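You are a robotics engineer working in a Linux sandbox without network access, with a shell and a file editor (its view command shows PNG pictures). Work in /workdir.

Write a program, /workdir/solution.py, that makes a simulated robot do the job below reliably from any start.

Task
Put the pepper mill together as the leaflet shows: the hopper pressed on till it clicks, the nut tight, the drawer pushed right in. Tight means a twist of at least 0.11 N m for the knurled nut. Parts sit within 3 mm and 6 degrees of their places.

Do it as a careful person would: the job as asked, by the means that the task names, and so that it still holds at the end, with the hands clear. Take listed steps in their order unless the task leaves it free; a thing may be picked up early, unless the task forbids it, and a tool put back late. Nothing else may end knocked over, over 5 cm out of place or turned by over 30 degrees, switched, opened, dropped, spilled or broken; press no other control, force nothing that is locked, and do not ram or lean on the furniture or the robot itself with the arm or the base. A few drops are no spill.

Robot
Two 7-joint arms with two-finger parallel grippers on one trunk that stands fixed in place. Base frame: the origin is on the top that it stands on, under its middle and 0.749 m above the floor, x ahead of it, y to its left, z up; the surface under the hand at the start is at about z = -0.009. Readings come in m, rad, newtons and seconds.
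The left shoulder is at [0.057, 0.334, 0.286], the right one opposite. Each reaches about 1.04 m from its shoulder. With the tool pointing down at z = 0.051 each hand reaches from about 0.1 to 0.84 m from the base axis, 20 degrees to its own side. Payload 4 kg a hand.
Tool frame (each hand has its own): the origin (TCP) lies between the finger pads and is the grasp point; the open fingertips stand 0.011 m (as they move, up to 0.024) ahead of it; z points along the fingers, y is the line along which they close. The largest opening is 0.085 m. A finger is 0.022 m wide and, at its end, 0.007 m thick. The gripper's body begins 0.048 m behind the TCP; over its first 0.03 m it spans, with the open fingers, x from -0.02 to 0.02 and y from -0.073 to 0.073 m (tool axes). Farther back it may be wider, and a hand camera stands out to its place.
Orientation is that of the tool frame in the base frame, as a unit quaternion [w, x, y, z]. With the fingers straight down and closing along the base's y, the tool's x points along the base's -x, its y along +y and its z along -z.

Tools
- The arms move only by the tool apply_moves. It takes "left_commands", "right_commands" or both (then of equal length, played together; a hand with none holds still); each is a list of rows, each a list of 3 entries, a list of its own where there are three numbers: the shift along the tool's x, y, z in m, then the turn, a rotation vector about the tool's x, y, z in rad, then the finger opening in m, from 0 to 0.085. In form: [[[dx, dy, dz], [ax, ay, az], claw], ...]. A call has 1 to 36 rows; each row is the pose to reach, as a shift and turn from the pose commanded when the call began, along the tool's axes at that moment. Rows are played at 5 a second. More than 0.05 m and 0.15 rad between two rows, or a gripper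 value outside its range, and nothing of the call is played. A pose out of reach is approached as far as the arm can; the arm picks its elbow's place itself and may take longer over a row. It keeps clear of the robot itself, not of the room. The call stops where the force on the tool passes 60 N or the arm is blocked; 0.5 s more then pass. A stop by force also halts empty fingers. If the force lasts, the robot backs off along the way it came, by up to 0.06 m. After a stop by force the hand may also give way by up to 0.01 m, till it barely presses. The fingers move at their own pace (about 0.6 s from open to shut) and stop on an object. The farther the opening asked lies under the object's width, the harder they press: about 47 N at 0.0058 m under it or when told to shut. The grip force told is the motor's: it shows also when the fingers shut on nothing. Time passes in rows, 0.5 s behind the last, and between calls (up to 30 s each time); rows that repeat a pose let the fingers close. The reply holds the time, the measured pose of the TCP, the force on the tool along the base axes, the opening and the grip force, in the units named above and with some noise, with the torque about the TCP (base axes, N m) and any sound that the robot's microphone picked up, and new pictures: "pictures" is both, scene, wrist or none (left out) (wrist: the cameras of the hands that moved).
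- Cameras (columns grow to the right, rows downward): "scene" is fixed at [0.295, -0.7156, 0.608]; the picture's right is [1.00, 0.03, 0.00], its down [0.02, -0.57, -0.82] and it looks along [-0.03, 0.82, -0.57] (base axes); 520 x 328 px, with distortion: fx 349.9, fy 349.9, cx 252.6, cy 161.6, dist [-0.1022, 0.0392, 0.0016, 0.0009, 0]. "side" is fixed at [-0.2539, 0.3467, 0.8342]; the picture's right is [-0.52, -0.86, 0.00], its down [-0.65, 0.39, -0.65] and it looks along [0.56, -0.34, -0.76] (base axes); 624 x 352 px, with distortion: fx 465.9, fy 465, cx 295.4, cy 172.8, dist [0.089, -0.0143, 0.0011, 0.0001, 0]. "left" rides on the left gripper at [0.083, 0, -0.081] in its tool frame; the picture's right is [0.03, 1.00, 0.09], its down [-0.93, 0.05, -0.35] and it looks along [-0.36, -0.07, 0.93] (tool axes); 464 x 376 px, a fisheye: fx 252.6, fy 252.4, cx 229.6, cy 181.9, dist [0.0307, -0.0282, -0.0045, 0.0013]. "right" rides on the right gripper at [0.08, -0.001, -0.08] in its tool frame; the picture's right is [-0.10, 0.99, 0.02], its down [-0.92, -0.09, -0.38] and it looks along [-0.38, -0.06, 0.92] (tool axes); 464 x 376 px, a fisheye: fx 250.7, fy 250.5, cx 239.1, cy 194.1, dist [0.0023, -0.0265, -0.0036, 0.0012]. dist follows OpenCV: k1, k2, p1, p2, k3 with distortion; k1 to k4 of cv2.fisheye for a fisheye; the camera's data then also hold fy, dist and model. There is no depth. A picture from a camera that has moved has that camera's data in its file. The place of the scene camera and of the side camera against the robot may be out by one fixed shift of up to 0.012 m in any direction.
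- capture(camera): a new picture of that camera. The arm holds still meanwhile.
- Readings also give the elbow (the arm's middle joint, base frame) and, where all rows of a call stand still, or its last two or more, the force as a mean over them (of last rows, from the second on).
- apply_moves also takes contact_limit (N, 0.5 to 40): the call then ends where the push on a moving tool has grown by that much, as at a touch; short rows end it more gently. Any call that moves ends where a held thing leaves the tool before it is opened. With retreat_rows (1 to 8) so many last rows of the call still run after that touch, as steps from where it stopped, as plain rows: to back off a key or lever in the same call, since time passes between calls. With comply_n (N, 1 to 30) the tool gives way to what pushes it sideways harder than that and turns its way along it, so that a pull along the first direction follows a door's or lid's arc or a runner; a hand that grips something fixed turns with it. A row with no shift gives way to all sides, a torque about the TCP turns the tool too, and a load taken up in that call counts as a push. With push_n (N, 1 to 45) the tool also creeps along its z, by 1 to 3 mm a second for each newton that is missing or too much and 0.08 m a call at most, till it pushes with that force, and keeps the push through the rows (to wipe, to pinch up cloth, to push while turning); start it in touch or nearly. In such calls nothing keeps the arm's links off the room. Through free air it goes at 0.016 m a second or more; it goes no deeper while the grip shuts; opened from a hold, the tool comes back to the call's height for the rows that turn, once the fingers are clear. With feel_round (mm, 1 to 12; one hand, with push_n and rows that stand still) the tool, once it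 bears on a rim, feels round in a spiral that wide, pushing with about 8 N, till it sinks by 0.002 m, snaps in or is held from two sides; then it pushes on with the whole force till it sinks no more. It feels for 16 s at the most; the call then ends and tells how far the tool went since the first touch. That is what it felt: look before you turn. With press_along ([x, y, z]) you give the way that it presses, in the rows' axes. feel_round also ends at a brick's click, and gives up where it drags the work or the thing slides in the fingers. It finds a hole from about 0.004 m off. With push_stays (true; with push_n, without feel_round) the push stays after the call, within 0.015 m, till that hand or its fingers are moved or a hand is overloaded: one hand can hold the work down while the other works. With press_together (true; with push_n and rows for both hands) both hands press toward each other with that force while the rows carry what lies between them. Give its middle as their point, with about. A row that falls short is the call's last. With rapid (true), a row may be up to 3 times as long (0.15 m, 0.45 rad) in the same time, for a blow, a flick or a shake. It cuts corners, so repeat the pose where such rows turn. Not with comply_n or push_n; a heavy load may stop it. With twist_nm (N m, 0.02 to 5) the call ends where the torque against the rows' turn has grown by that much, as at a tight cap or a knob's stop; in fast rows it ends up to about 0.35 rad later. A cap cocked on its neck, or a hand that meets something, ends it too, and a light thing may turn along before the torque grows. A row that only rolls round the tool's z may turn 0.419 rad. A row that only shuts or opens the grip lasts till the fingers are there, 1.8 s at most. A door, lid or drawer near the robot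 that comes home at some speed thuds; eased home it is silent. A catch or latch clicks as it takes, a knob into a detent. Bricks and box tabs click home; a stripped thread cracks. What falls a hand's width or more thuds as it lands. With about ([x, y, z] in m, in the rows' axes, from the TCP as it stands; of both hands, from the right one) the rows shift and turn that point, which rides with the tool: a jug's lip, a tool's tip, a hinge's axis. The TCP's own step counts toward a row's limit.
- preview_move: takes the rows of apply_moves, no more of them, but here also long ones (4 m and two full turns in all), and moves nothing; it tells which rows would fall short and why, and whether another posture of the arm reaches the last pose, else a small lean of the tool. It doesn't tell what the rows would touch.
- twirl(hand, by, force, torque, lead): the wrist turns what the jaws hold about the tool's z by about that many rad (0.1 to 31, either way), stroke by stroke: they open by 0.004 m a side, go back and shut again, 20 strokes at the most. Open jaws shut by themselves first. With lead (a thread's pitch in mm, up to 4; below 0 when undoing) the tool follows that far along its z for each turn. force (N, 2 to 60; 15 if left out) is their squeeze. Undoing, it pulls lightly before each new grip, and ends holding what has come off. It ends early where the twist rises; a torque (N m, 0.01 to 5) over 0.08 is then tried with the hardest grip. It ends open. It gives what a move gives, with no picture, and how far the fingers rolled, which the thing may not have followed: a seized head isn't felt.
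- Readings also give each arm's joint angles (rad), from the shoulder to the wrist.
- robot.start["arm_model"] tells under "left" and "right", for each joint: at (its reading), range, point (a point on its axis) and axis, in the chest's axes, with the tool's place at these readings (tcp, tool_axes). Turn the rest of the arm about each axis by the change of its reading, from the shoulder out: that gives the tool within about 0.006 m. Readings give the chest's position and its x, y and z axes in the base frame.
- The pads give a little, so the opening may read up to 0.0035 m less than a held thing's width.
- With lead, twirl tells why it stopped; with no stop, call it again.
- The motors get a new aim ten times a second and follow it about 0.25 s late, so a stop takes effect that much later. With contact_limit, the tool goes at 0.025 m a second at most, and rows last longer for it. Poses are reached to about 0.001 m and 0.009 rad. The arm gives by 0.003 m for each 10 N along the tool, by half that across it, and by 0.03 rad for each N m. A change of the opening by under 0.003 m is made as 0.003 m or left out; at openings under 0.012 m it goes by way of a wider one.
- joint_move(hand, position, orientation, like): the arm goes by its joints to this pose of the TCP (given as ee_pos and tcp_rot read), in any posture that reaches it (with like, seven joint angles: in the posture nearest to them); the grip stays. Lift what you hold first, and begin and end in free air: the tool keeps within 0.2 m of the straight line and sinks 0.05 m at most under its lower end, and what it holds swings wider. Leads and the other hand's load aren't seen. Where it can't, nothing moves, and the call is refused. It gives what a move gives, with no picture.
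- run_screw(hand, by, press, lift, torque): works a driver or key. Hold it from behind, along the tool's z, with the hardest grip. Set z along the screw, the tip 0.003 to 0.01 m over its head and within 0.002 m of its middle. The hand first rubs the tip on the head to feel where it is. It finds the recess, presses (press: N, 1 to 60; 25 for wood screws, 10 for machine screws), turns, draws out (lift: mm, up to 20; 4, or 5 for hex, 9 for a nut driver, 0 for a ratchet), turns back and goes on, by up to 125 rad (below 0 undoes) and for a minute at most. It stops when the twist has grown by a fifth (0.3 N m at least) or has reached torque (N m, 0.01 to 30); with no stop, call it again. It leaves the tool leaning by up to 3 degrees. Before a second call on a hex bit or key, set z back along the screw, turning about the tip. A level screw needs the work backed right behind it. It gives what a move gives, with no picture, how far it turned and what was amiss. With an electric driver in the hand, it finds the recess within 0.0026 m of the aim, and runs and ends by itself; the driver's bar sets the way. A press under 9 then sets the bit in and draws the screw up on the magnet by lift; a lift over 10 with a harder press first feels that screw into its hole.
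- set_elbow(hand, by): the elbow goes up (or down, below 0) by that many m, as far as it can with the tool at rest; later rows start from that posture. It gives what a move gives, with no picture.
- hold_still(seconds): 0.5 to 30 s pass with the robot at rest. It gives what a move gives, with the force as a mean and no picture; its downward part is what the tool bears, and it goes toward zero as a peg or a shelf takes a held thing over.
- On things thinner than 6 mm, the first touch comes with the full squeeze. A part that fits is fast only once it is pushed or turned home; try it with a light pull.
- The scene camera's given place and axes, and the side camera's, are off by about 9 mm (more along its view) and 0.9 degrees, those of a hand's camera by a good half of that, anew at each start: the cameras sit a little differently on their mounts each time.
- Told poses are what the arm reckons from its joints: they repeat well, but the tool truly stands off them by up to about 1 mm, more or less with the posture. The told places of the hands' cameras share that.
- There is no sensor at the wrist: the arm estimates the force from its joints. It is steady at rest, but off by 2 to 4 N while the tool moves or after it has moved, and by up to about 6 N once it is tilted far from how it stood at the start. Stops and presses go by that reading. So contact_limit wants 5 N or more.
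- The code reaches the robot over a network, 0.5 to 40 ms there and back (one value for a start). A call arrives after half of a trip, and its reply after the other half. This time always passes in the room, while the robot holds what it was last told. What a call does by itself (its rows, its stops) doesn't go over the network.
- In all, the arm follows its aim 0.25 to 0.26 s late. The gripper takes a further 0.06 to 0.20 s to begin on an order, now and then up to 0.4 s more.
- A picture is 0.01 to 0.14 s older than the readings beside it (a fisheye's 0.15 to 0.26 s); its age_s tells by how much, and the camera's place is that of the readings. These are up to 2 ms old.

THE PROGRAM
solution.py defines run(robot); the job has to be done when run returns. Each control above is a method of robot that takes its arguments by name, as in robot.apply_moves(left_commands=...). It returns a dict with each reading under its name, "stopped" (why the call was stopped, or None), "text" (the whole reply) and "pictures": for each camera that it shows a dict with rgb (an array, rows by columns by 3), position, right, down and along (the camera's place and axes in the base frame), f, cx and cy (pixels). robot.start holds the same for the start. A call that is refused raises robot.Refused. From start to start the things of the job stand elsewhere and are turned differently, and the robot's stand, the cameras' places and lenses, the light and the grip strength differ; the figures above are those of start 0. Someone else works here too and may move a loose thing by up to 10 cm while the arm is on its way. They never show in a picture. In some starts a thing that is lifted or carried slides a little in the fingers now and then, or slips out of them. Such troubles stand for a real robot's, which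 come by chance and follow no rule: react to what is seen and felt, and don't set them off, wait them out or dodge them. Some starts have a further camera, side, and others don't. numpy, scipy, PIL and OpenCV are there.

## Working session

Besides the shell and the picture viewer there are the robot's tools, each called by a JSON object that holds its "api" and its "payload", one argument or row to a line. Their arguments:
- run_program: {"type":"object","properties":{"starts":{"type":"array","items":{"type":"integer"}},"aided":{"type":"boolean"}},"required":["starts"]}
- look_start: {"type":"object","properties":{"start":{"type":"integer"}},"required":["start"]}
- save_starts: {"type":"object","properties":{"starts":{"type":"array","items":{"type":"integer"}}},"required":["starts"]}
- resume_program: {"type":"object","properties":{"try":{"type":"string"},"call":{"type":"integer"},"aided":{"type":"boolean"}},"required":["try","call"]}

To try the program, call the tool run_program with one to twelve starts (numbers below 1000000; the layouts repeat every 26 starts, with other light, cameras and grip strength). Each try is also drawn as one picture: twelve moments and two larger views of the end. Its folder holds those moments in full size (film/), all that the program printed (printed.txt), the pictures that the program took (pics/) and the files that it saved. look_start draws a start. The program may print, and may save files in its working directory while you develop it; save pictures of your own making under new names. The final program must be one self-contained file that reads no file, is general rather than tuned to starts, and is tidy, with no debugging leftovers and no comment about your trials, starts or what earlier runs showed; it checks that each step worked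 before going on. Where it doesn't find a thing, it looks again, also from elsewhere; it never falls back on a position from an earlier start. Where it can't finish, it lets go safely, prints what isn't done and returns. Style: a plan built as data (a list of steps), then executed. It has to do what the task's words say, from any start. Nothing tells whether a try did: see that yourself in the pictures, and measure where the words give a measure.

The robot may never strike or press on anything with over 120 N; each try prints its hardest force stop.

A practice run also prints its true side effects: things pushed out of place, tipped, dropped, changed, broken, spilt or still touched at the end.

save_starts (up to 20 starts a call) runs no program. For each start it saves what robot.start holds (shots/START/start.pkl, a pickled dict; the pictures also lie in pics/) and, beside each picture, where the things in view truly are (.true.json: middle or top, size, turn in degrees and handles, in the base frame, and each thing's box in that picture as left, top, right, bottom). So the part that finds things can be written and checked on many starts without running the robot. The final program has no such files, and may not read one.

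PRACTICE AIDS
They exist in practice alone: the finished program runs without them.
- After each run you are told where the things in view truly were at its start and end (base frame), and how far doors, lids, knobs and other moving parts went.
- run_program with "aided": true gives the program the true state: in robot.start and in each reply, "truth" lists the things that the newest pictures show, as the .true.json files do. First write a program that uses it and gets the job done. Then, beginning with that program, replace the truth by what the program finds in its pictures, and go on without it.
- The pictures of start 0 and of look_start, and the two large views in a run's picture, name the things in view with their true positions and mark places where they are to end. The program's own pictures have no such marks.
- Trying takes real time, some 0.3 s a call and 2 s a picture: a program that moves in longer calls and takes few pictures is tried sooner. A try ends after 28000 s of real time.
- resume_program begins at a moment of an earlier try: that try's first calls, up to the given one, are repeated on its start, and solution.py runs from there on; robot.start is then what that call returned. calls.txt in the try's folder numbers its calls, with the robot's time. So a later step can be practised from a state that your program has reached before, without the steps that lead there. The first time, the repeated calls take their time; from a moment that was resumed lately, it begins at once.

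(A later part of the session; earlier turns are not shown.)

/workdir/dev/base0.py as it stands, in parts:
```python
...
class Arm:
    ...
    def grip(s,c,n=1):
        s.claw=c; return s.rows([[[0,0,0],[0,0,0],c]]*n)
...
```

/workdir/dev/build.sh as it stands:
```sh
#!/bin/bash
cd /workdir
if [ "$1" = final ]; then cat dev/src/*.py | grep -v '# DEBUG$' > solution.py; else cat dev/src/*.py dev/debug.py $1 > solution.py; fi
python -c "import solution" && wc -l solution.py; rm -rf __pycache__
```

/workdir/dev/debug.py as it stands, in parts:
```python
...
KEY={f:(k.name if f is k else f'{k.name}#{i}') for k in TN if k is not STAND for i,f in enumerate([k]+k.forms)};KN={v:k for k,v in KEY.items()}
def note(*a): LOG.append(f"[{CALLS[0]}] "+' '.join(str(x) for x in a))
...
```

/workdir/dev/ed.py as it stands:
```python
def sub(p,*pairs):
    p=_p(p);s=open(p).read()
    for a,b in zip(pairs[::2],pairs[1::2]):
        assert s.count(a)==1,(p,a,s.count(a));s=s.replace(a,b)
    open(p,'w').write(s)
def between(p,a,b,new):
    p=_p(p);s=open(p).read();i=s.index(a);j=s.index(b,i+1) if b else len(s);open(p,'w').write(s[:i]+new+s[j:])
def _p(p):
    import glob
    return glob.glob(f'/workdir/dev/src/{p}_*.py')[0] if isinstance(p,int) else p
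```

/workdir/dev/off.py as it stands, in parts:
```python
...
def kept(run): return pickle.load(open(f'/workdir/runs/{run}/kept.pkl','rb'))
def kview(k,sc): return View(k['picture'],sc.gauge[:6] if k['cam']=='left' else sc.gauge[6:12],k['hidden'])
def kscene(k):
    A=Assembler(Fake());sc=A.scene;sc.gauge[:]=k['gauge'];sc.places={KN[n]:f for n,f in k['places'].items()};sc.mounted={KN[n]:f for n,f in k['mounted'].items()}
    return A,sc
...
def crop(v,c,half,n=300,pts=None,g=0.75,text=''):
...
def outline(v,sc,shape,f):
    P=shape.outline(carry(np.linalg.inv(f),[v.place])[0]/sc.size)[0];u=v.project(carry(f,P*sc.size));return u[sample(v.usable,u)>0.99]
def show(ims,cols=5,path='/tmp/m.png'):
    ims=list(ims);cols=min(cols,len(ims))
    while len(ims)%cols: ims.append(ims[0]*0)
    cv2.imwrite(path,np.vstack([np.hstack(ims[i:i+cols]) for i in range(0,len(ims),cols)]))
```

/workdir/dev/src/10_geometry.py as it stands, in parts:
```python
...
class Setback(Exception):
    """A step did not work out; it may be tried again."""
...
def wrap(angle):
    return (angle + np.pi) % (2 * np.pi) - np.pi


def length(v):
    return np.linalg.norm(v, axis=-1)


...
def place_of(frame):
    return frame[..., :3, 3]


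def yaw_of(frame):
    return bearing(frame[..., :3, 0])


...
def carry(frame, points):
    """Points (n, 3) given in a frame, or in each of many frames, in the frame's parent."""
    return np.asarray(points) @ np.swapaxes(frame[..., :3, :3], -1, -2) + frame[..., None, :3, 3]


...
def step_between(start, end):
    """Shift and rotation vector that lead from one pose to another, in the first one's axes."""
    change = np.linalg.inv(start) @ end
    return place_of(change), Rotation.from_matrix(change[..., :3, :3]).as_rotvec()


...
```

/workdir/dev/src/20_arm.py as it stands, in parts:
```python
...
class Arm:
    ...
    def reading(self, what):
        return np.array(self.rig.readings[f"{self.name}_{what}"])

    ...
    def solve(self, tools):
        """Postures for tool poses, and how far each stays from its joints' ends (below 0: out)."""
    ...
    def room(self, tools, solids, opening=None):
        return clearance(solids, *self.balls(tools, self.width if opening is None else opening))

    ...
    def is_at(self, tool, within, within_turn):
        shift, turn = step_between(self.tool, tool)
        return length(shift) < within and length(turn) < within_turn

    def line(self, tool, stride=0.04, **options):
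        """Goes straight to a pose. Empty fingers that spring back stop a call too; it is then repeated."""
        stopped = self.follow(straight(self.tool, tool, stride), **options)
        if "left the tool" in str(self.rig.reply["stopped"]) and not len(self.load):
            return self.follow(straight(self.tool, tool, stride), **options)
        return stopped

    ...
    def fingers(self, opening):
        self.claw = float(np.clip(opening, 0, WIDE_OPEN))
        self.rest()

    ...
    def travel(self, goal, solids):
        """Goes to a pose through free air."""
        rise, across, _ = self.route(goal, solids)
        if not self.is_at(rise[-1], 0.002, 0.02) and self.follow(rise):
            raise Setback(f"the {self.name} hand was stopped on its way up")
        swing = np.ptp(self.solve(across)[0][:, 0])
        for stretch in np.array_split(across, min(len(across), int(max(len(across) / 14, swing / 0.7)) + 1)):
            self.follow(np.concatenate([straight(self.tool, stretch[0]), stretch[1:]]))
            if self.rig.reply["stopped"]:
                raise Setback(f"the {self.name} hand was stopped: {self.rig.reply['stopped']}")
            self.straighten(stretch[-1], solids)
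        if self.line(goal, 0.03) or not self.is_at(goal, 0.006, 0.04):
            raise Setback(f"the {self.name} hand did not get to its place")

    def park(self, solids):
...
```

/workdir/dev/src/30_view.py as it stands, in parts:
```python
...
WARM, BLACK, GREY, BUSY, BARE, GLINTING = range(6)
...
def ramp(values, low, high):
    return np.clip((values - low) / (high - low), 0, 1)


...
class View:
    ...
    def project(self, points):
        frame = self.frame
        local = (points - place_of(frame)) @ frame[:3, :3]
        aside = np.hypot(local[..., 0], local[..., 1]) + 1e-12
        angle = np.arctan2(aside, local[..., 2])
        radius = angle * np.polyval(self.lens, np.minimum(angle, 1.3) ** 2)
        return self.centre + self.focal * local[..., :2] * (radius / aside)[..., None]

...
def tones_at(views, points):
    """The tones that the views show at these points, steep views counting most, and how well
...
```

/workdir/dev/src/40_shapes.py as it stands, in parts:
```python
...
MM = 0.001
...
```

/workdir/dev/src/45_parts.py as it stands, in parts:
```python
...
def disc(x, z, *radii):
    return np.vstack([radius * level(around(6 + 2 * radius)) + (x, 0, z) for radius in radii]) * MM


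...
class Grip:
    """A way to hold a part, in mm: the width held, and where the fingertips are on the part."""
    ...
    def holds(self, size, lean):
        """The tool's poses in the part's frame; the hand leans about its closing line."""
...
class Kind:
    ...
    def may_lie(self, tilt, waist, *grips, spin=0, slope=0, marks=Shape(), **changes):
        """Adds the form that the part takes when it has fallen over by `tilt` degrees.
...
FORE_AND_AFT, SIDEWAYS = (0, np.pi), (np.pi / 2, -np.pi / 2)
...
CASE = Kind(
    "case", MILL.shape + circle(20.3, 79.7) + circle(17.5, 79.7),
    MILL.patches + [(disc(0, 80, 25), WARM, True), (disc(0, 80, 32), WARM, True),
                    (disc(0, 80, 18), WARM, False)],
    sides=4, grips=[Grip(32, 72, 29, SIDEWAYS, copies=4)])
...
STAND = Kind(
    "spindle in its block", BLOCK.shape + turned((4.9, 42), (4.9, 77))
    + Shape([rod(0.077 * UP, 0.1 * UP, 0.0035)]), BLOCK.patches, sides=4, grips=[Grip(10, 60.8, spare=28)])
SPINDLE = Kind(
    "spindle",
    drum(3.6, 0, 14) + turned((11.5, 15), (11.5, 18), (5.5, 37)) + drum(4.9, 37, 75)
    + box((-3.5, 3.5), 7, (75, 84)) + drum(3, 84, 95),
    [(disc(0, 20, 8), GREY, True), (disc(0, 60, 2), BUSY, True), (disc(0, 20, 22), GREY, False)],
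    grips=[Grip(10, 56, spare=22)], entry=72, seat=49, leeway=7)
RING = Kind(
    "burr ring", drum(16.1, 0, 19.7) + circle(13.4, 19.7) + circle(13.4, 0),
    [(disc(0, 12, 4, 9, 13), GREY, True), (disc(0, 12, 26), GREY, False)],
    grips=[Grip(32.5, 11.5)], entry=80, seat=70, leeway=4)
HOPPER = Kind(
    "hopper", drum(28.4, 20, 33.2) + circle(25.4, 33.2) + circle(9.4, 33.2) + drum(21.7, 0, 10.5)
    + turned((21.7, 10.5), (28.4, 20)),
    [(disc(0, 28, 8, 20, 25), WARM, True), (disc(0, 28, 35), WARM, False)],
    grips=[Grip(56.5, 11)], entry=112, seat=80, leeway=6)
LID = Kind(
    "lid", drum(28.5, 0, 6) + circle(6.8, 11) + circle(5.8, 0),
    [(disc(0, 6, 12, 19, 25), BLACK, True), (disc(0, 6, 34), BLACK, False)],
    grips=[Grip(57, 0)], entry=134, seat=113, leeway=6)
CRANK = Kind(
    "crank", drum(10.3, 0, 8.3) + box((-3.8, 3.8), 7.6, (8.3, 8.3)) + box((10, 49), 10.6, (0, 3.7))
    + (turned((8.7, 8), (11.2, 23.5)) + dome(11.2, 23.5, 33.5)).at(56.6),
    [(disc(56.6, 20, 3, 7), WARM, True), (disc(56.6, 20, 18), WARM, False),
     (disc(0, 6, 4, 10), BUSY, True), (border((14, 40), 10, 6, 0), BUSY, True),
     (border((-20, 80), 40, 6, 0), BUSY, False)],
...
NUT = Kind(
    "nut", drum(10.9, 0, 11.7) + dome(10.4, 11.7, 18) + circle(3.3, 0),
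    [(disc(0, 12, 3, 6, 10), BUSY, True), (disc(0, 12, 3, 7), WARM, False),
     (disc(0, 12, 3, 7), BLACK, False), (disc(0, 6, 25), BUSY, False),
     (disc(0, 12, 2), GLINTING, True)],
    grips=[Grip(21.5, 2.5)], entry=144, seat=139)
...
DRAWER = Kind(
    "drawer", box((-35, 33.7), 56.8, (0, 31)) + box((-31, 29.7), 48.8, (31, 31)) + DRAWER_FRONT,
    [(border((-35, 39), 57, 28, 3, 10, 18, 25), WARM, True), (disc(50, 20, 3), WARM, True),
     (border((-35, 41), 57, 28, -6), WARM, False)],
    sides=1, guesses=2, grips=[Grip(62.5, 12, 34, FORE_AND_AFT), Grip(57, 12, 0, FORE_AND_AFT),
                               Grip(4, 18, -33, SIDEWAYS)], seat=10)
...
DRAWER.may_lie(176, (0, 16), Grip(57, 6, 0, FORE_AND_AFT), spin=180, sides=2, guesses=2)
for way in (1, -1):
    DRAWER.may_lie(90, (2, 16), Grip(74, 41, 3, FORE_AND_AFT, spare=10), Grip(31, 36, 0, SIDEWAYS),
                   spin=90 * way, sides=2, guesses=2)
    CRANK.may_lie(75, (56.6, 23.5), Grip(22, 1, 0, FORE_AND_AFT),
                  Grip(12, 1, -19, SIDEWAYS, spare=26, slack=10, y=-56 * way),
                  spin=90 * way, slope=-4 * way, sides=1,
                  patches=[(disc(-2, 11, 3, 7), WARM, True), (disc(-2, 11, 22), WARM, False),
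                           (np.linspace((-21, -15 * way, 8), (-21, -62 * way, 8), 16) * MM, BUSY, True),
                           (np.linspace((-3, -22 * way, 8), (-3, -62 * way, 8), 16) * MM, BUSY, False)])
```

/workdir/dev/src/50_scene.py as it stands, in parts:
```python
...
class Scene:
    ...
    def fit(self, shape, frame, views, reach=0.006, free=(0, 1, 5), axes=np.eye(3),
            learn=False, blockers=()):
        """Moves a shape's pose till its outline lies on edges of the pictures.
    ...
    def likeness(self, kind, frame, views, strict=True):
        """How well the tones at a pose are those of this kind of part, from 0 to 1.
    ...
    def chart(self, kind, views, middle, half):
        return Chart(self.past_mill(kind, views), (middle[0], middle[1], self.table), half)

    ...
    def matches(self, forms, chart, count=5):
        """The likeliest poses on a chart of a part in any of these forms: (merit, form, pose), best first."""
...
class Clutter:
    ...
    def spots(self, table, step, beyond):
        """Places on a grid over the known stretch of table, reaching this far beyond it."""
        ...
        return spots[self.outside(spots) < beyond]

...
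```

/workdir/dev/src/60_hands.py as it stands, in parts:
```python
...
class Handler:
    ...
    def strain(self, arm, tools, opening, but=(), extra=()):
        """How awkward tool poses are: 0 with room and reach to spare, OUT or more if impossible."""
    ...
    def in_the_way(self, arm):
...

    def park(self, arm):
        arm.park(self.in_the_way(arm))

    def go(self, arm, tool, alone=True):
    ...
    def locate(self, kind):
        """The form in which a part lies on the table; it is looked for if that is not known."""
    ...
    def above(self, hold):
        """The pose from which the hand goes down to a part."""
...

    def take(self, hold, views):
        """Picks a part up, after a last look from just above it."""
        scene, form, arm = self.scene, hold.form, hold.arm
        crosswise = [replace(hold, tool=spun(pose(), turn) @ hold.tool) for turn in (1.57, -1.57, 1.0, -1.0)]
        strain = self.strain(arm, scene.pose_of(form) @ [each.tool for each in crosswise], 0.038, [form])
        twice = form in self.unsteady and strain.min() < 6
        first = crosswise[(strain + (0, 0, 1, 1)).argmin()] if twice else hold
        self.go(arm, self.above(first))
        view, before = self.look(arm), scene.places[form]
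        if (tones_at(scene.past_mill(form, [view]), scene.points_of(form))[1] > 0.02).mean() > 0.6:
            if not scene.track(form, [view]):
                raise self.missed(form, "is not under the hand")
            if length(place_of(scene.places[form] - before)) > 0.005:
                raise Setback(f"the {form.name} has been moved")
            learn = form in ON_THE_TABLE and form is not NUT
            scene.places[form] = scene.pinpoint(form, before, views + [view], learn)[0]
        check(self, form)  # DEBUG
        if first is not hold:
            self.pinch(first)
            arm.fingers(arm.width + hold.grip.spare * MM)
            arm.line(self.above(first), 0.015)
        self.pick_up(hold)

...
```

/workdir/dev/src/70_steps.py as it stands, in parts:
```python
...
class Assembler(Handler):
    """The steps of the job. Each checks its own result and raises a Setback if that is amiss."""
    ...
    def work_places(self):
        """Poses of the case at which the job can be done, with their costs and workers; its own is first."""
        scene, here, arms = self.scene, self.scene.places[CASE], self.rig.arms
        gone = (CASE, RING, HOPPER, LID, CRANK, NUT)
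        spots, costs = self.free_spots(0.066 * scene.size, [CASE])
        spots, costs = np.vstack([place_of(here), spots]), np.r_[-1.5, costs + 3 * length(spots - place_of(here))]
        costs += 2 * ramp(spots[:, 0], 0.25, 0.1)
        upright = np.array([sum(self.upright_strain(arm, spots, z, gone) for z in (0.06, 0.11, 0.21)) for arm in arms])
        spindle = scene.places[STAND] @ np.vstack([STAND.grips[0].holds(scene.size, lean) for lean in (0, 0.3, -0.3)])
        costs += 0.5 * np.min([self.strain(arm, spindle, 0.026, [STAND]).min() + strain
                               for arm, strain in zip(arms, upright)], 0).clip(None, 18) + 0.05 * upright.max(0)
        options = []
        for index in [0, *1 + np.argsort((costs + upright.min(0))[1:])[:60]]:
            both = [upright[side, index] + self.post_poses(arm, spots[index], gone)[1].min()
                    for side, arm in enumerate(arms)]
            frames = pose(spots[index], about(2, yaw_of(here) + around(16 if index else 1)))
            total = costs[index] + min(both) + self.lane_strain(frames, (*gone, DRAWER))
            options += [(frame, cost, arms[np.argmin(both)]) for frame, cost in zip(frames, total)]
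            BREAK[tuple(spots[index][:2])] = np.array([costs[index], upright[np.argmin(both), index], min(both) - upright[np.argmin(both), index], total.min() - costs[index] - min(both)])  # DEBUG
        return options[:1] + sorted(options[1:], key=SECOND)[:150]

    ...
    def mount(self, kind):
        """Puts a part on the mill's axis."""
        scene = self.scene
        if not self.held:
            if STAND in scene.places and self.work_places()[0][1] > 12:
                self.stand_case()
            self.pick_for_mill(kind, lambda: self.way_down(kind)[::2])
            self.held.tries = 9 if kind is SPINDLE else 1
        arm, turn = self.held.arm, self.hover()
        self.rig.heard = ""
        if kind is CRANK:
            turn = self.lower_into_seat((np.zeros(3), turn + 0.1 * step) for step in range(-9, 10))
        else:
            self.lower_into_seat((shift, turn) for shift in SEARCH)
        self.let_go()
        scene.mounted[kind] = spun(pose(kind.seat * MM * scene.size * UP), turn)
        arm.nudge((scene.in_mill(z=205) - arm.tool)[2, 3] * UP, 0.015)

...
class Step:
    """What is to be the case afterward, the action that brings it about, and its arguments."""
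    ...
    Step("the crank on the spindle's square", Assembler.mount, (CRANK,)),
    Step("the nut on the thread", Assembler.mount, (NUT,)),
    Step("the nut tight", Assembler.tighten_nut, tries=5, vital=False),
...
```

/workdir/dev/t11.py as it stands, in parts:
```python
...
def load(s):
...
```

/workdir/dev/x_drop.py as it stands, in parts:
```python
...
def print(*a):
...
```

View /tmp/m.png

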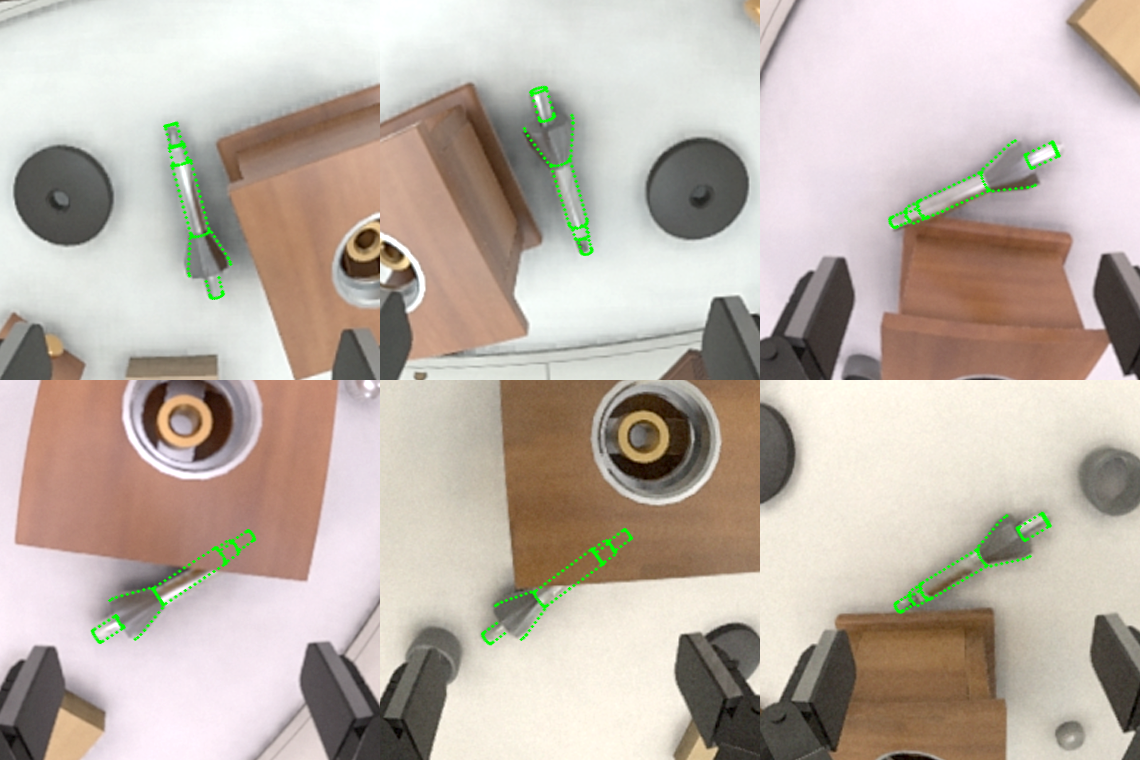

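```bash
cd /workdir; cat > /tmp/e.py <<'E'
exec(open('dev/ed.py').read())
sub(70,'''        scene, here, arms = self.scene, self.scene.places[CASE], self.rig.arms
        gone = (CASE, RING, HOPPER, LID, CRANK, NUT)
''','''        scene, arms, spindle = self.scene, self.rig.arms, self.locate(SPINDLE)
        here, gone = scene.places[CASE], (CASE, RING, HOPPER, LID, CRANK, NUT)
''','''        costs += 2 * ramp(spots[:, 0], 0.25, 0.1)
''','''        costs += 2 * ramp(spots[:, 0], 0.25, 0.1)
        costs += 20 * ramp(length(spots - place_of(scene.places[spindle])) + 0.04 * (spindle is STAND), 0.14, 0.11)
''','''        spindle = scene.places[STAND] @ np.vstack([STAND.grips[0].holds(scene.size, lean) for lean in (0, 0.3, -0.3)])
        costs += 0.5 * np.min([self.strain(arm, spindle, 0.026, [STAND]).min() + strain
''','''        holds = np.vstack([spindle.grips[0].holds(scene.size, lean) for lean in (0, 0.3, -0.3)])
        costs += 0.5 * np.min([self.strain(arm, scene.places[spindle] @ holds, 0.026, [spindle, CASE]).min() + strain
''','if STAND in scene.places and self.work_places()','if kind is SPINDLE and self.work_places()')
E
python /tmp/e.py; dev/lg.sh 040_start36 274 292 2>/dev/null | cut -c1-220 | head -20; cat dev/lg.sh
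```

```text
[274] search spindle in its block [[], [0.12, 0.05]]
[274] FOUND spindle#2 [ 0.38 -0.13] truth [0.38, -0.134, -0.001] 97
[274] hold spindle None 14.0
[274] hold spindle ('right', 0.8, 10, 1.7) 10.1
[283]   stray right 0.131 [0.58 0.15 0.81 0.02 0.57 0.11 0.56]
[288] track spindle 2 0.19 [-2.55  1.38]
[288] hold spindle ('right', 0.8, 10, 1.7) 9.79
[291] !! the right hand did not get to its place
[291] == the spindle in the case 520.0 291
[292] hold spindle None 14.0
[292] hold spindle ('right', 0.8, 10, 1.7) 12.48
#!/bin/bash
# lg.sh run from to  : condensed log between call numbers
awk -v a=${2:-0} -v b=${3:-99999} '{n=$1; gsub(/[\[\]]/,"",n); if(n+0>=a && n+0<=b || $1 !~ /^\[/) print}' /workdir/runs/$1/log.txt | grep -v 'joint_move None' | grep -Ev "${4:-XXXX}" | cut -c1-200
```

```bash
cd /workdir; sed -n '288,294p' runs/040_start36/calls.txt | cut -c1-400; grep -n -B3 "did not get" runs/040_start36/log.txt | cut -c1-200; grep -l "did not get to its place" runs/03*/log.txt runs/02*/log.txt 2>/dev/null
```

```text
288 512.6 s capture
289 515.5 s apply_moves
290 518.3 s apply_moves
291 520.0 s apply_moves
292 521.0 s apply_moves
293 522.8 s apply_moves
294 525.5 s apply_moves
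60-[283]   stray right 0.131 [0.58 0.15 0.81 0.02 0.57 0.11 0.56]
61-[288] track spindle 2 0.19 [-2.55  1.38]
62-[288] hold spindle ('right', 0.8, 10, 1.7) 9.79
63:[291] !! the right hand did not get to its place
--
99-[399] track spindle 2 0.17 [-1.17  1.74]
100-[399] search spindle [[0.07, 0.06, 0.06]]
101-[399] hold spindle ('right', 0.8, 10, 1.7) 12.44
102:[404] !! the right hand did not get to its place
--
123-[470] track spindle 2 0.18 [-1.03  0.25]
124-[470] search spindle [[0.09, 0.05, 0.02]]
125-[470] hold spindle ('right', 0.8, 10, 1.7) 13.72
126:[473] !! the right hand did not get to its place
runs/030_start1/log.txt
runs/032_start1/log.txt
runs/024_start4/log.txt
runs/028_start10/log.txt
runs/029_start1/log.txt
```

```bash
cd /workdir; cat > /tmp/e.py <<'E'
exec(open('dev/ed.py').read())
sub(20,'''        if self.line(goal, 0.03) or not self.is_at(goal, 0.006, 0.04):
            raise Setback(f"the {self.name} hand did not get to its place")
''','''        for _ in range(2):
            if self.line(goal, 0.03):
                break
            if self.is_at(goal, 0.006, 0.04):
                return
            note("  short", *step_between(self.tool, goal), self.posture, self.solve(goal))  # DEBUG
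        raise Setback(f"the {self.name} hand did not get to its place")
''')
E
python /tmp/e.py; dev/build.sh dev/x_drop.py
```

```text
2352 solution.py
```

{"api": "run_program", "payload": {
  "starts": [33,34,35,36],
  "aided": true
}}

```text
start 33: the program ran to its end; ended at 2030 s after 1257 calls; force stops 0; side effects: mill crank was dropped, not set down; mill ring was dropped, not set down; mill hopper was dropped, not set down; picture: runs/041_start33/film.png
truly, at the start (base frame, m): pepper mill case middle [0.303, -0.189, 0.03], turned 21.0 degrees; grinder spindle middle [0.16, -0.107, 0.042], turned -9.0 degrees; burr ring middle [0.091, 0.035, 0.0], turned -88.0 degrees; hopper lid middle [0.3, -0.048, -0.005], turned 126.0 degrees; crank middle [0.086, -0.215, 0.007], turned 22.0 degrees; pepper drawer middle [0.176, -0.002, 0.008], turned 47.0 degrees; brass hopper middle [0.233, 0.214, 0.007], turned 142.0 degrees; knurled nut middle [0.107, 0.183, -0.001], turned 128.0 degrees; pillar candle middle [0.337, -0.393, 0.023], turned -53.0 degrees; wide pane middle [0.221, -0.468, 0.055], turned 3.0 degrees; pepper mill leaflet middle [0.505, -0.114, 0.116], turned -81.0 degrees; wide pane middle [0.223, -0.512, 0.055], turned 3.0 degrees; narrow pane middle [0.226, -0.556, 0.055], turned 3.0 degrees; brass finial middle [0.247, -0.327, 0.0], turned -64.0 degrees; brass finial middle [0.219, -0.414, 0.0], turned -87.0 degrees; narrow pane middle [0.228, -0.6, 0.055], turned 3.0 degrees
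truly, at the end (base frame, m): pepper mill case middle [0.301, -0.203, 0.03], turned 156.0 degrees; grinder spindle middle [0.301, -0.203, 0.086], turned 52.0 degrees; burr ring middle [0.301, -0.203, 0.07], turned -129.0 degrees; hopper lid middle [0.301, -0.204, 0.109], turned -165.0 degrees; crank middle [0.282, -0.066, -0.002], turned 9.0 degrees; pepper drawer middle [0.176, -0.002, 0.008], turned 47.0 degrees; brass hopper middle [0.301, -0.203, 0.087], turned -39.0 degrees; knurled nut middle [0.107, 0.183, -0.001], turned 128.0 degrees
the hopper on the case: the part slipped out of the left hand
the crank on the spindle's square: the part slipped out of the left hand
the crank on the spindle's square: the crank was not found
CRASH ['  File "solution.py", line 1470, in locate', '  File "solution.py", line 2345, in _find2']

start 34: the program ran to its end; ended at 2201 s after 1313 calls; force stops 0; side effects: none; picture: runs/041_start34/film.png
truly, at the start (base frame, m): pepper mill case middle [0.138, 0.205, 0.036], turned -150.0 degrees; grinder spindle middle [0.154, 0.034, 0.048], turned -30.0 degrees; burr ring middle [0.24, 0.28, 0.007], turned -4.0 degrees; hopper lid middle [0.252, -0.078, 0.003], turned -114.0 degrees; crank middle [0.367, -0.004, 0.014], turned -82.0 degrees; pepper drawer middle [0.328, 0.132, 0.015], turned -162.0 degrees; brass hopper middle [0.237, 0.443, 0.014], turned -161.0 degrees; knurled nut middle [0.289, 0.37, 0.006], turned 53.0 degrees; pepper mill leaflet middle [0.557, 0.108, 0.124], turned -97.0 degrees; spindle block middle [0.154, 0.034, 0.007], turned -104.0 degrees; brass finial middle [0.234, -0.211, 0.008], turned -87.0 degrees
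truly, at the end (base frame, m): pepper mill case middle [0.351, -0.169, 0.036], turned 70.0 degrees; grinder spindle middle [0.351, -0.169, 0.091], turned -18.0 degrees; burr ring middle [0.351, -0.17, 0.075], turned -18.0 degrees; hopper lid middle [0.351, -0.17, 0.113], turned -150.0 degrees; crank middle [0.36, -0.142, 0.134], turned 72.0 degrees; pepper drawer middle [0.365, -0.174, 0.025], turned 70.0 degrees; brass hopper middle [0.351, -0.169, 0.092], turned 177.0 degrees; knurled nut middle [0.352, -0.169, 0.136], turned 41.0 degrees
the nut on the thread: the nut does not seem to stand upright
The pepper mill is put together.

start 35: the program ran to its end; ended at 1974 s after 1191 calls; force stops 0; side effects: mill hopper was dropped, not set down; mill ring was dropped, not set down; picture: runs/041_start35/film.png
truly, at the start (base frame, m): pepper mill case middle [0.347, -0.052, 0.034], turned 20.0 degrees; grinder spindle middle [0.524, -0.046, 0.046], turned -134.0 degrees; burr ring middle [0.216, -0.021, 0.004], turned 103.0 degrees; hopper lid middle [0.465, -0.232, -0.001], turned -54.0 degrees; crank middle [0.362, -0.203, 0.01], turned 66.0 degrees; pepper drawer middle [0.241, -0.109, 0.012], turned 117.0 degrees; brass hopper middle [0.117, -0.15, 0.01], turned -109.0 degrees; knurled nut middle [0.248, 0.028, 0.003], turned -104.0 degrees; pepper mill leaflet middle [0.431, 0.21, 0.135], turned -6.0 degrees; spindle block middle [0.524, -0.046, 0.004], turned -11.0 degrees; brass finial middle [0.612, -0.048, 0.004], turned 52.0 degrees; pillar candle middle [0.723, 0.038, 0.024], turned 23.0 degrees; brass finial middle [0.646, -0.081, 0.004], turned 17.0 degrees; wide pane middle [0.77, -0.049, 0.056], turned 92.0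 degrees; brass finial middle [0.698, -0.054, 0.004], turned -1.0 degrees; wide pane middle [0.812, -0.048, 0.056], turned 92.0 degrees
truly, at the end (base frame, m): pepper mill case middle [0.354, -0.056, 0.034], turned 16.0 degrees; grinder spindle middle [0.355, -0.056, 0.09], turned -166.0 degrees; burr ring middle [0.354, -0.056, 0.074], turned 78.0 degrees; hopper lid middle [0.355, -0.056, 0.113], turned -150.0 degrees; crank middle [0.384, -0.049, 0.134], turned 14.0 degrees; pepper drawer middle [0.359, -0.071, 0.022], turned 16.0 degrees; brass hopper middle [0.354, -0.056, 0.091], turned -61.0 degrees; knurled nut middle [0.355, -0.056, 0.137], turned -169.0 degrees
the burr ring in the case: the part slipped out of the left hand
the hopper on the case: the part slipped out of the left hand
the drawer in its opening: the part slipped out of the left hand
The pepper mill is put together.

start 36: the program ran to its end; ended at 2373 s after 1332 calls; force stops 1, the hardest at 70 N; side effects: none; picture: runs/041_start36/film.png
truly, at the start (base frame, m): pepper mill case middle [0.306, -0.11, 0.029], turned -93.0 degrees; grinder spindle middle [0.521, -0.011, 0.041], turned -106.0 degrees; burr ring middle [0.421, -0.205, 0.0], turned -16.0 degrees; hopper lid middle [0.444, -0.021, -0.004], turned -139.0 degrees; crank middle [0.504, 0.091, 0.007], turned 116.0 degrees; pepper drawer middle [0.234, 0.049, 0.008], turned 37.0 degrees; brass hopper middle [0.174, -0.32, 0.007], turned -170.0 degrees; knurled nut middle [0.233, -0.202, -0.001], turned -137.0 degrees; pepper mill leaflet middle [0.462, 0.262, 0.129], turned 9.0 degrees; spindle block middle [0.521, -0.011, 0.0], turned -11.0 degrees; pillar candle middle [0.707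, 0.025, 0.024], turned -36.0 degrees; brass finial middle [0.681, -0.035, 0.0], turned 40.0 degrees
truly, at the end (base frame, m): pepper mill case middle [0.305, -0.109, 0.029], turned -96.0 degrees; grinder spindle middle [0.305, -0.109, 0.083], turned -8.0 degrees; burr ring middle [0.306, -0.108, 0.068], turned 35.0 degrees; hopper lid middle [0.304, -0.109, 0.105], turned 18.0 degrees; crank middle [0.301, -0.137, 0.126], turned -97.0 degrees; pepper drawer middle [0.29, -0.108, 0.017], turned -96.0 degrees; brass hopper middle [0.305, -0.109, 0.084], turned 10.0 degrees; knurled nut middle [0.305, -0.109, 0.128], turned -101.0 degrees
the nut on the thread: the left hand did not get to its place
The pepper mill is put together.
```

```bash
cd /workdir; for s in 33 34 35 36; do echo == $s; grep -E "DROP|FOUND|short|!! [^t]|!! the|force" runs/041_start$s/log.txt | cut -c1-200 | head -32; done; python - <<'E'
import pickle
K=pickle.load(open('/workdir/runs/041_start33/kept.pkl','rb'));print(K[-1]['truth']['crank'])
E
```

```text
== 33
[161] DROP spindle [ 0.16 -0.11  0.16]
[248] DROP burr ring [0.1  0.03 0.15]
[279] FOUND burr ring [0.08 0.09] truth [0.079, 0.089, 0.0] 180
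[341] DROP hopper [0.23 0.22 0.16]
[374] FOUND hopper#2 [0.28 0.28] truth [0.275, 0.269, 0.016] 71
[428] FOUND hopper#2 [0.3  0.04] truth [0.298, 0.049, 0.016] 71
[479] FOUND hopper [ 0.02 -0.15] truth [0.025, -0.151, 0.007] 0
[505] !! the part slipped out of the left hand
[529] FOUND hopper [ 0.02 -0.15] truth [0.025, -0.15, 0.007] 0
[586] touch 113 0.9501776839206111 stopped in row 14 (left hand): the force on the tool changed by as much as was asked; the commanded pose now lies on the row's line, as far along as the tool got [1.
[620] DROP lid [ 0.3  -0.05  0.11]
[644] FOUND lid [ 0.3  -0.05] truth [0.299, -0.047, -0.005] 0
[710] DROP crank [ 0.11 -0.21  0.16]
[756] FOUND crank#3 [ 0.27 -0.11] truth [0.302, -0.107, 0.0] 90
[817] FOUND crank#3 [ 0.03 -0.18] truth [0.026, -0.15, 0.0] 90
[878] FOUND crank [ 0.28 -0.04] truth [0.301, -0.028, 0.007] 0
[903] !! the part slipped out of the left hand
[1108] !! the crank was not found
    try: _find(self,kind);DROP['nf']=0
    if DROP['nf']>1: raise RuntimeError('give up')
== 34
[82] FOUND case [0.14 0.2 ] truth [0.138, 0.205, 0.036] 0
[188] DROP spindle [0.15 0.03 0.19]
[232] DROP spindle [ 0.19 -0.    0.17]
[267] FOUND spindle#3 [ 0.26 -0.03] truth [0.249, -0.028, 0.006] 97
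[330] FOUND spindle#3 [ 0.09 -0.15] truth [0.074, -0.15, 0.006] 97
[455] DROP hopper [0.24 0.44 0.17]
[491] FOUND hopper [0.24 0.44] truth [0.238, 0.444, 0.014] 0
[580] touch 113 1.8886587896083662 stopped in row 14 (left hand): the force on the tool changed by as much as was asked; the commanded pose now lies on the row's line, as far along as the tool got [-0
[664] DROP crank [0.36 0.02 0.13]
[693] FOUND crank [0.41 0.09] truth [0.424, 0.073, 0.014] 0
[811] !! the nut does not seem to stand upright
[850] DROP nut [0.29 0.37 0.2 ]
[888] FOUND nut [0.29 0.37] truth [0.287, 0.37, 0.006] 0
[1091] touch 151.5 0.45859037852660767 stopped in row 14 (left hand): the force on the tool changed by as much as was asked; the commanded pose now lies on the row's line, as far along as the tool got
[1181] DROP drawer [0.33 0.1  0.17]
[1219] FOUND drawer [0.33 0.19] truth [0.34, 0.18, 0.015] 0
== 35
[162] DROP burr ring [ 0.22 -0.02  0.16]
[190] FOUND burr ring [ 0.19 -0.07] truth [0.193, -0.07, 0.004] 180
[212] !! the part slipped out of the left hand
[236] FOUND burr ring [ 0.24 -0.19] truth [0.239, -0.188, 0.004] 0
[312] DROP hopper [ 0.12 -0.15  0.19]
[335] FOUND hopper [ 0.13 -0.15] truth [0.133, -0.149, 0.01] 0
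[358] !! the part slipped out of the left hand
[381] FOUND hopper [ 0.11 -0.15] truth [0.111, -0.147, 0.01] 0
[446] touch 113 1.4661744644145214 stopped in row 12 (right hand): the force on the tool changed by as much as was asked; the commanded pose now lies on the row's line, as far along as the tool got [0
[478] DROP lid [ 0.46 -0.23  0.1 ]
[504] FOUND lid [ 0.46 -0.23] truth [0.464, -0.232, -0.001] 0
[703] DROP nut [ 0.29 -0.    0.13]
[737] FOUND nut [ 0.29 -0.01] truth [0.287, -0.004, 0.003] 0
[914] touch 151.5 0.017958940643242327 stopped in row 15 (right hand): the force on the tool changed by as much as was asked; the commanded pose now lies on the row's line, as far along as the tool go
[1002] DROP drawer [ 0.23 -0.11  0.12]
[1031] FOUND drawer [ 0.22 -0.13] truth [0.226, -0.124, 0.012] 0
[1066] !! the part slipped out of the left hand
[1104] FOUND drawer [ 0.46 -0.23] truth [0.464, -0.235, 0.012] 0
== 36
[162] DROP burr ring [ 0.42 -0.21  0.14]
[188] FOUND burr ring#2 [ 0.44 -0.17] truth [0.441, -0.165, 0.007] 90
[252] FOUND burr ring [0.37 0.05] truth [0.374, 0.051, 0.0] 180
[326] DROP hopper [ 0.2  -0.28  0.14]
[349] FOUND hopper [ 0.2  -0.25] truth [0.2, -0.246, 0.007] 0
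[391]   > apply_moves stopped in row 20 (left hand): the force on the tool changed by as much as was asked; the commanded pose now lies on the row's line, as far along as the tool got [] snap [ 0.3  -
[466] DROP crank [0.52 0.07 0.1 ]
[494] FOUND crank [0.52 0.03] truth [0.503, 0.05, 0.007] 0
[595]   short [-0.01 -0.    0.03] [-0.05 -0.04 -0.01] [-1.22  0.82 -0.14  1.35  0.21  0.98 -0.58] (array([-1.26,  0.84,  0.  ,  1.4 , -0.  ,  0.9 , -0.42]), 1.0979489741187147)
[596]   > apply_moves stopped in row 1 (left hand): the force on the tool passed its limit at 70 N (the readings are from after the stop); the commanded pose is now the measured one []  988.2
[596] !! the left hand did not get to its place
[625] DROP nut [ 0.23 -0.2   0.15]
[669] FOUND nut#3 [ 0.2  -0.19] truth [0.205, -0.188, -0.001] 180
[727] FOUND nut#3 [0.38 0.07] truth [0.375, 0.074, -0.001] 180
[792] FOUND nut#2 [0.35 0.08] truth [0.352, 0.078, 0.001] 86
[859] FOUND nut#2 [0.37 0.08] truth [0.374, 0.075, 0.001] 86
[926] FOUND nut [0.37 0.08] truth [0.374, 0.076, -0.001] 0
[1089] touch 151.5 -0.014937574850992785 stopped in row 14 (right hand): the force on the tool changed by as much as was asked; the commanded pose now lies on the row's line, as far along as the tool 
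[1157] DROP drawer [0.25 0.03 0.11]
[1189] FOUND drawer#4 [0.24 0.04] truth [0.236, 0.033, 0.02] 90
[1260] FOUND drawer [0.39 0.02] truth [0.4, 0.025, 0.008] 0
{'name': 'crank', 'centre': [0.282, -0.066, -0.002], 'size': [0.077, 0.021, 0.033], 'yaw': 9.0, 'tilt': 143, 'foot_top_z': [-0.032, 0.028]}
```

```bash
cd /workdir; dev/lg.sh 041_start36 530 626 | cut -c1-180; sed -n '590,598p' runs/041_start36/calls.txt; cat > /tmp/t.py <<'E'
exec(open('/workdir/dev/off.py').read())
ims=[]
K=[k for k in kept('041_start33') if 903<k['call']<960];A,sc=kscene(K[0])
for k in K[:8]:
    v=kview(k,sc);ims.append(crop(v,(0.282,-0.066,0),0.07,300,text=str(k['call'])))
K=[k for k in kept('041_start36') if 575<k['call']<620];A,sc=kscene(K[0])
for k in K[:4]:
    v=kview(k,sc);ims.append(crop(v,(0.28,-0.14,0.08),0.16,300,[(outline(v,sc,CRANK.shape,sc.places[CASE]@sc.mounted[CRANK]),(0,255,0))],text=str(k['call'])))
show(ims,4)
E
python /tmp/t.py
```

```text
[530] hold crank ('right', 0.0, 20.5, 0.0) 0.59
[540] track crank 2 0.24 [-0.57 -0.5 ]
[540] hold crank ('right', 0.0, 20.5, 0.0) 0.59
[542]   stray right 0.139 [0.47 0.11 0.77 0.02 0.7  0.16 0.59]
[545] track crank 1 0.29 [-0.05 -0.34]
[545]   err crank [-0.26 -0.02 -0.24] -0.6
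[551] table felt 0.8678257896948208
[556] grip crank 19.2 19.8 [-0.25 -0.4  -0.52]
[557] bias [0.39 0.56 0.  ]
[558] hover 0.0 0.0 21 9
[564]   in hand 90 crank [ 1.28 -0.54  0.75] tilt 0
[564] load crank -1.6 -0.2 0.42 0.42
[569]   in hand 91 crank [0.78 0.33 0.46] tilt 0
[569] load crank -1.0 0.2 0.49 0.48
[569] track case 1 0.47 [ 0.53 -0.14]
[569]   err case [0.13 0.47 0.33] -0.4
[575] lower crank [0. 0. 0.] 1.46 0.9 [ 0.03 -0.11] [-0.1  1.1  0.6]
[577] == the nut on the thread 948.8 577
[577] hold nut ('left', 0.0, 21.5, 0.0) 0.5
[592] track nut 2 0.28 [0.52 0.12]
[592]   stripes 0.0016
[592]   settle [('nut', 0, 0.26), ('nut#3', -6, 0.18)]
[592] hold nut ('left', 0.0, 21.5, 0.0) 0.5
[595]   short [-0.01 -0.    0.03] [-0.05 -0.04 -0.01] [-1.22  0.82 -0.14  1.35  0.21  0.98 -0.58] (array([-1.26,  0.84,  0.  ,  1.4 , -0.  ,  0.9 , -0.42]), 1.0979489741187147)
[596]   > apply_moves stopped in row 1 (left hand): the force on the tool passed its limit at 70 N (the readings are from after the stop); the commanded pose is now the measured on
[596] !! the left hand did not get to its place
[596] == the nut on the thread 988.2 596
[597] hold nut ('left', 0.0, 21.5, 0.0) 0.5
[607] track nut 2 0.28 [ 0.62 -0.49]
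[607]   stripes 0.0012
[607]   settle [('nut', -9, 0.27), ('nut#3', 1, 0.11)]
[607] hold nut ('left', 0.0, 21.5, 0.0) 0.5
[611] track nut 1 0.33 [-1.5  -0.36]
[611]   err nut [ 0.21 -1.13  0.2 ] 
[620] grip nut 20.4 20.7 [-0.    0.56  0.25]
[621] bias [-0.74 -0.13  0.  ]
[624]   > apply_moves None [] thud 1027.4
[625] DROP nut [ 0.23 -0.2   0.15]
[625] !! test drop
[625] == the nut on the thread 1028.3 625
590 979.3 s joint_move
591 981.0 s apply_moves
592 981.0 s capture
593 983.7 s apply_moves
594 985.7 s apply_moves
595 987.2 s apply_moves
596 988.2 s apply_moves
597 989.5 s apply_moves
598 990.6 s apply_moves
```

View /tmp/m.png

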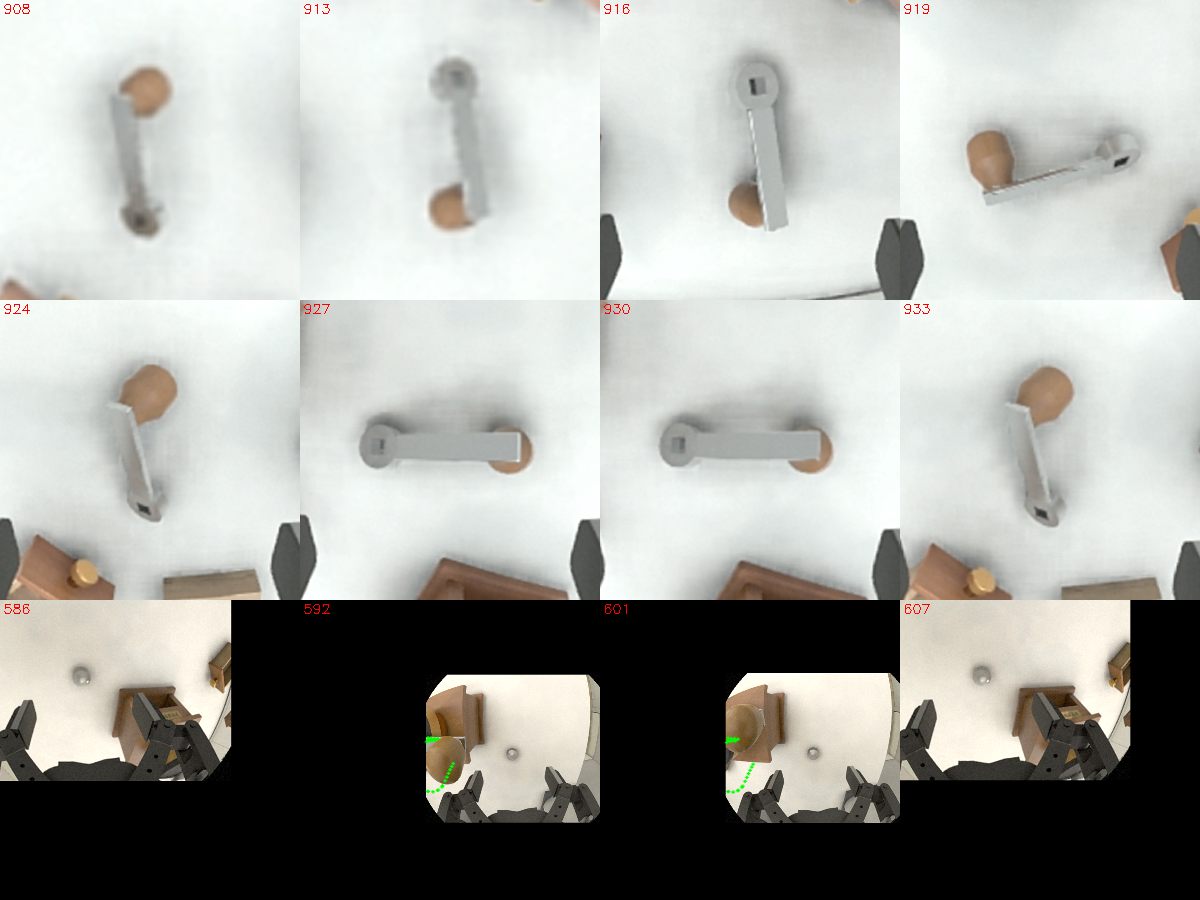

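```bash
cd /workdir; cat > /tmp/e.py <<'E'
exec(open('dev/ed.py').read())
between(20,"        for _ in range(2):\n            if self.line(goal, 0.03):","\n    def park",'''        if self.line(goal, 0.03) or not self.is_at(goal, 0.006, 0.04):
            note("  short", *step_between(self.tool, goal), self.reading("contact_force"), self.solve(goal))  # DEBUG
            raise Setback(f"the {self.name} hand did not get to its place")
''')
between(45,"for way in (1, -1):",None,'''for way in (1, -1):
    DRAWER.may_lie(90, (2, 16), Grip(74, 41, 3, FORE_AND_AFT, spare=10), Grip(31, 36, 0, SIDEWAYS),
                   spin=90 * way, sides=2, guesses=2)
    for roll, pitch, lever in ((75, -4, (-21, 0, 8)), (148, 19, (-11, 0, 16))):
        along = np.linspace((0, -20 * way, 0), (0, -62 * way, 0), 16) + lever
        CRANK.may_lie(roll, (56.6, 23.5), Grip(22, 1, 0, FORE_AND_AFT),
                      Grip(12, 1, lever[0] + 2, SIDEWAYS, spare=26, slack=10, y=-56 * way),
                      spin=90 * way, slope=pitch * way, sides=1,
                      patches=[(disc(0, 11, 3, 7), WARM, True), (disc(0, 11, 22), WARM, False),
                               (along * MM, BUSY, True), ((along + (18, 0, 0)) * MM, BUSY, False)])
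''')
sub(60,'''        self.go(arm, self.above(first))
''','''        if arm.room(self.above(first), self.in_the_way(arm)) < 0.02:
            arm.fingers((hold.grip.width * scene.size + hold.grip.spare) * MM)
        self.go(arm, self.above(first))
''')
sub(70,'''    Step("the nut on the thread"''','''    Step("the crank seen on the spindle", Assembler.sight_crank, tries=2, vital=False),
    Step("the nut on the thread"''')
E
python /tmp/e.py; cat > /tmp/t.py <<'E'
exec(open('/workdir/dev/off.py').read())
ims=[]
K=[k for k in kept('041_start33') if 903<k['call']<960];A,sc=kscene(K[0])
for grp in (K[:2],K[2:6]):
    V=[kview(k,sc) for k in grp]
    M=sc.matches(CRANK.forms,sc.chart(CRANK,V,(0.282,-0.066,0),0.2))
    print('  ',[(round(m,2),KEY[f],fr[:2,3].round(3).tolist()) for m,f,fr in M[:4]])
m,f,fr=M[0]
for v in V: ims.append(crop(v,(0.282,-0.066,0),0.06,300,[(outline(v,sc,f.shape,fr),(0,255,0))]))
show(ims,4)
for run in sorted(glob.glob('/workdir/runs/034_*'))+sorted(glob.glob('/workdir/runs/041_*')):
    for k in kept(run.split('/')[-1]):
        if 'crank' in k['mounted'] and k['truth']['crank']['centre'][2]>0.1 and k['held']:
            print(run[-11:],round(np.degrees(wrap(yaw_of(k['places']['case']@k['mounted']['crank'])-np.radians(k['truth']['crank']['yaw'])))),k['truth']['crank']['tilt'],end='; ');break
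E
python /tmp/t.py
```

```text
   [(0.32, 'crank#3', [0.31, -0.065]), (0.17, 'crank#2', [0.31, -0.065]), (0.12, 'crank', [0.25, -0.064]), (0.07, 'crank#4', [0.43, -0.044])]
   [(0.15, 'crank#2', [0.419, -0.034]), (0.14, 'crank#4', [0.417, -0.026]), (0.09, 'crank#4', [0.421, -0.016]), (0.07, 'crank#4', [0.146, 0.038])]
034_start24 0 13; 034_start30 -1 13; 034_start31 -1 13; 034_start32 -4 13; /034_start4 -3 13; /034_start5 1 13; /034_start6 -1 13; 041_start34 1 12; 041_start35 -2 13; 041_start36 -16 14; 
```

View /tmp/m.png

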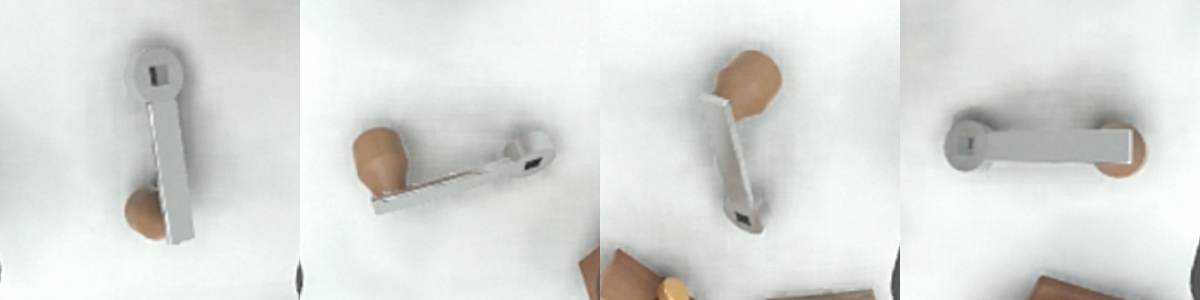

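```bash
cd /workdir; cat > /tmp/t.py <<'E'
exec(open('/workdir/dev/off.py').read())
ims=[]
K=[k for k in kept('041_start33') if 903<k['call']<960];A,sc=kscene(K[0])
V=[kview(k,sc) for k in K[:2]]
m,f,fr=sc.matches(CRANK.forms,sc.chart(CRANK,V,(0.282,-0.066,0),0.2))[0]
V=[kview(k,sc) for k in K[2:6]]
fr2,s=sc.fit(f.shape,fr,V);print(s,sc.likeness(f,fr2,V),sc.likeness(f,fr2,V,False))
for p,t,sh in f.patches: print(tones_at(V,carry(fr2,p))[0][:,t].mean().round(2),sh)
M=sc.matches(CRANK.forms,sc.chart(CRANK,V,(0.282,-0.066,0),0.07),2);print('  ',[(round(m,2),KEY[f],fr[:2,3].round(3).tolist()) for m,f,fr in M[:4]])
for v in V: ims.append(crop(v,(0.282,-0.066,0),0.06,300,[(outline(v,sc,f.shape,fr2),(0,255,0)),(v.project(carry(fr2,f.patches[2][0])),(255,0,0)),(v.project(carry(fr2,f.patches[0][0])),(0,0,255))]))
show(ims,4)
E
python /tmp/t.py
```

```text
0.2582822582606098 0.255650603473082 0.2951297180663719
0.82 True
0.0 False
0.36 True
0.13 False
   [(0.06, 'crank#3', [0.31, -0.066]), (0.05, 'crank#2', [0.31, -0.066]), (0.03, 'crank#4', [0.31, -0.064]), (0.03, 'crank#5', [0.311, -0.066])]
```

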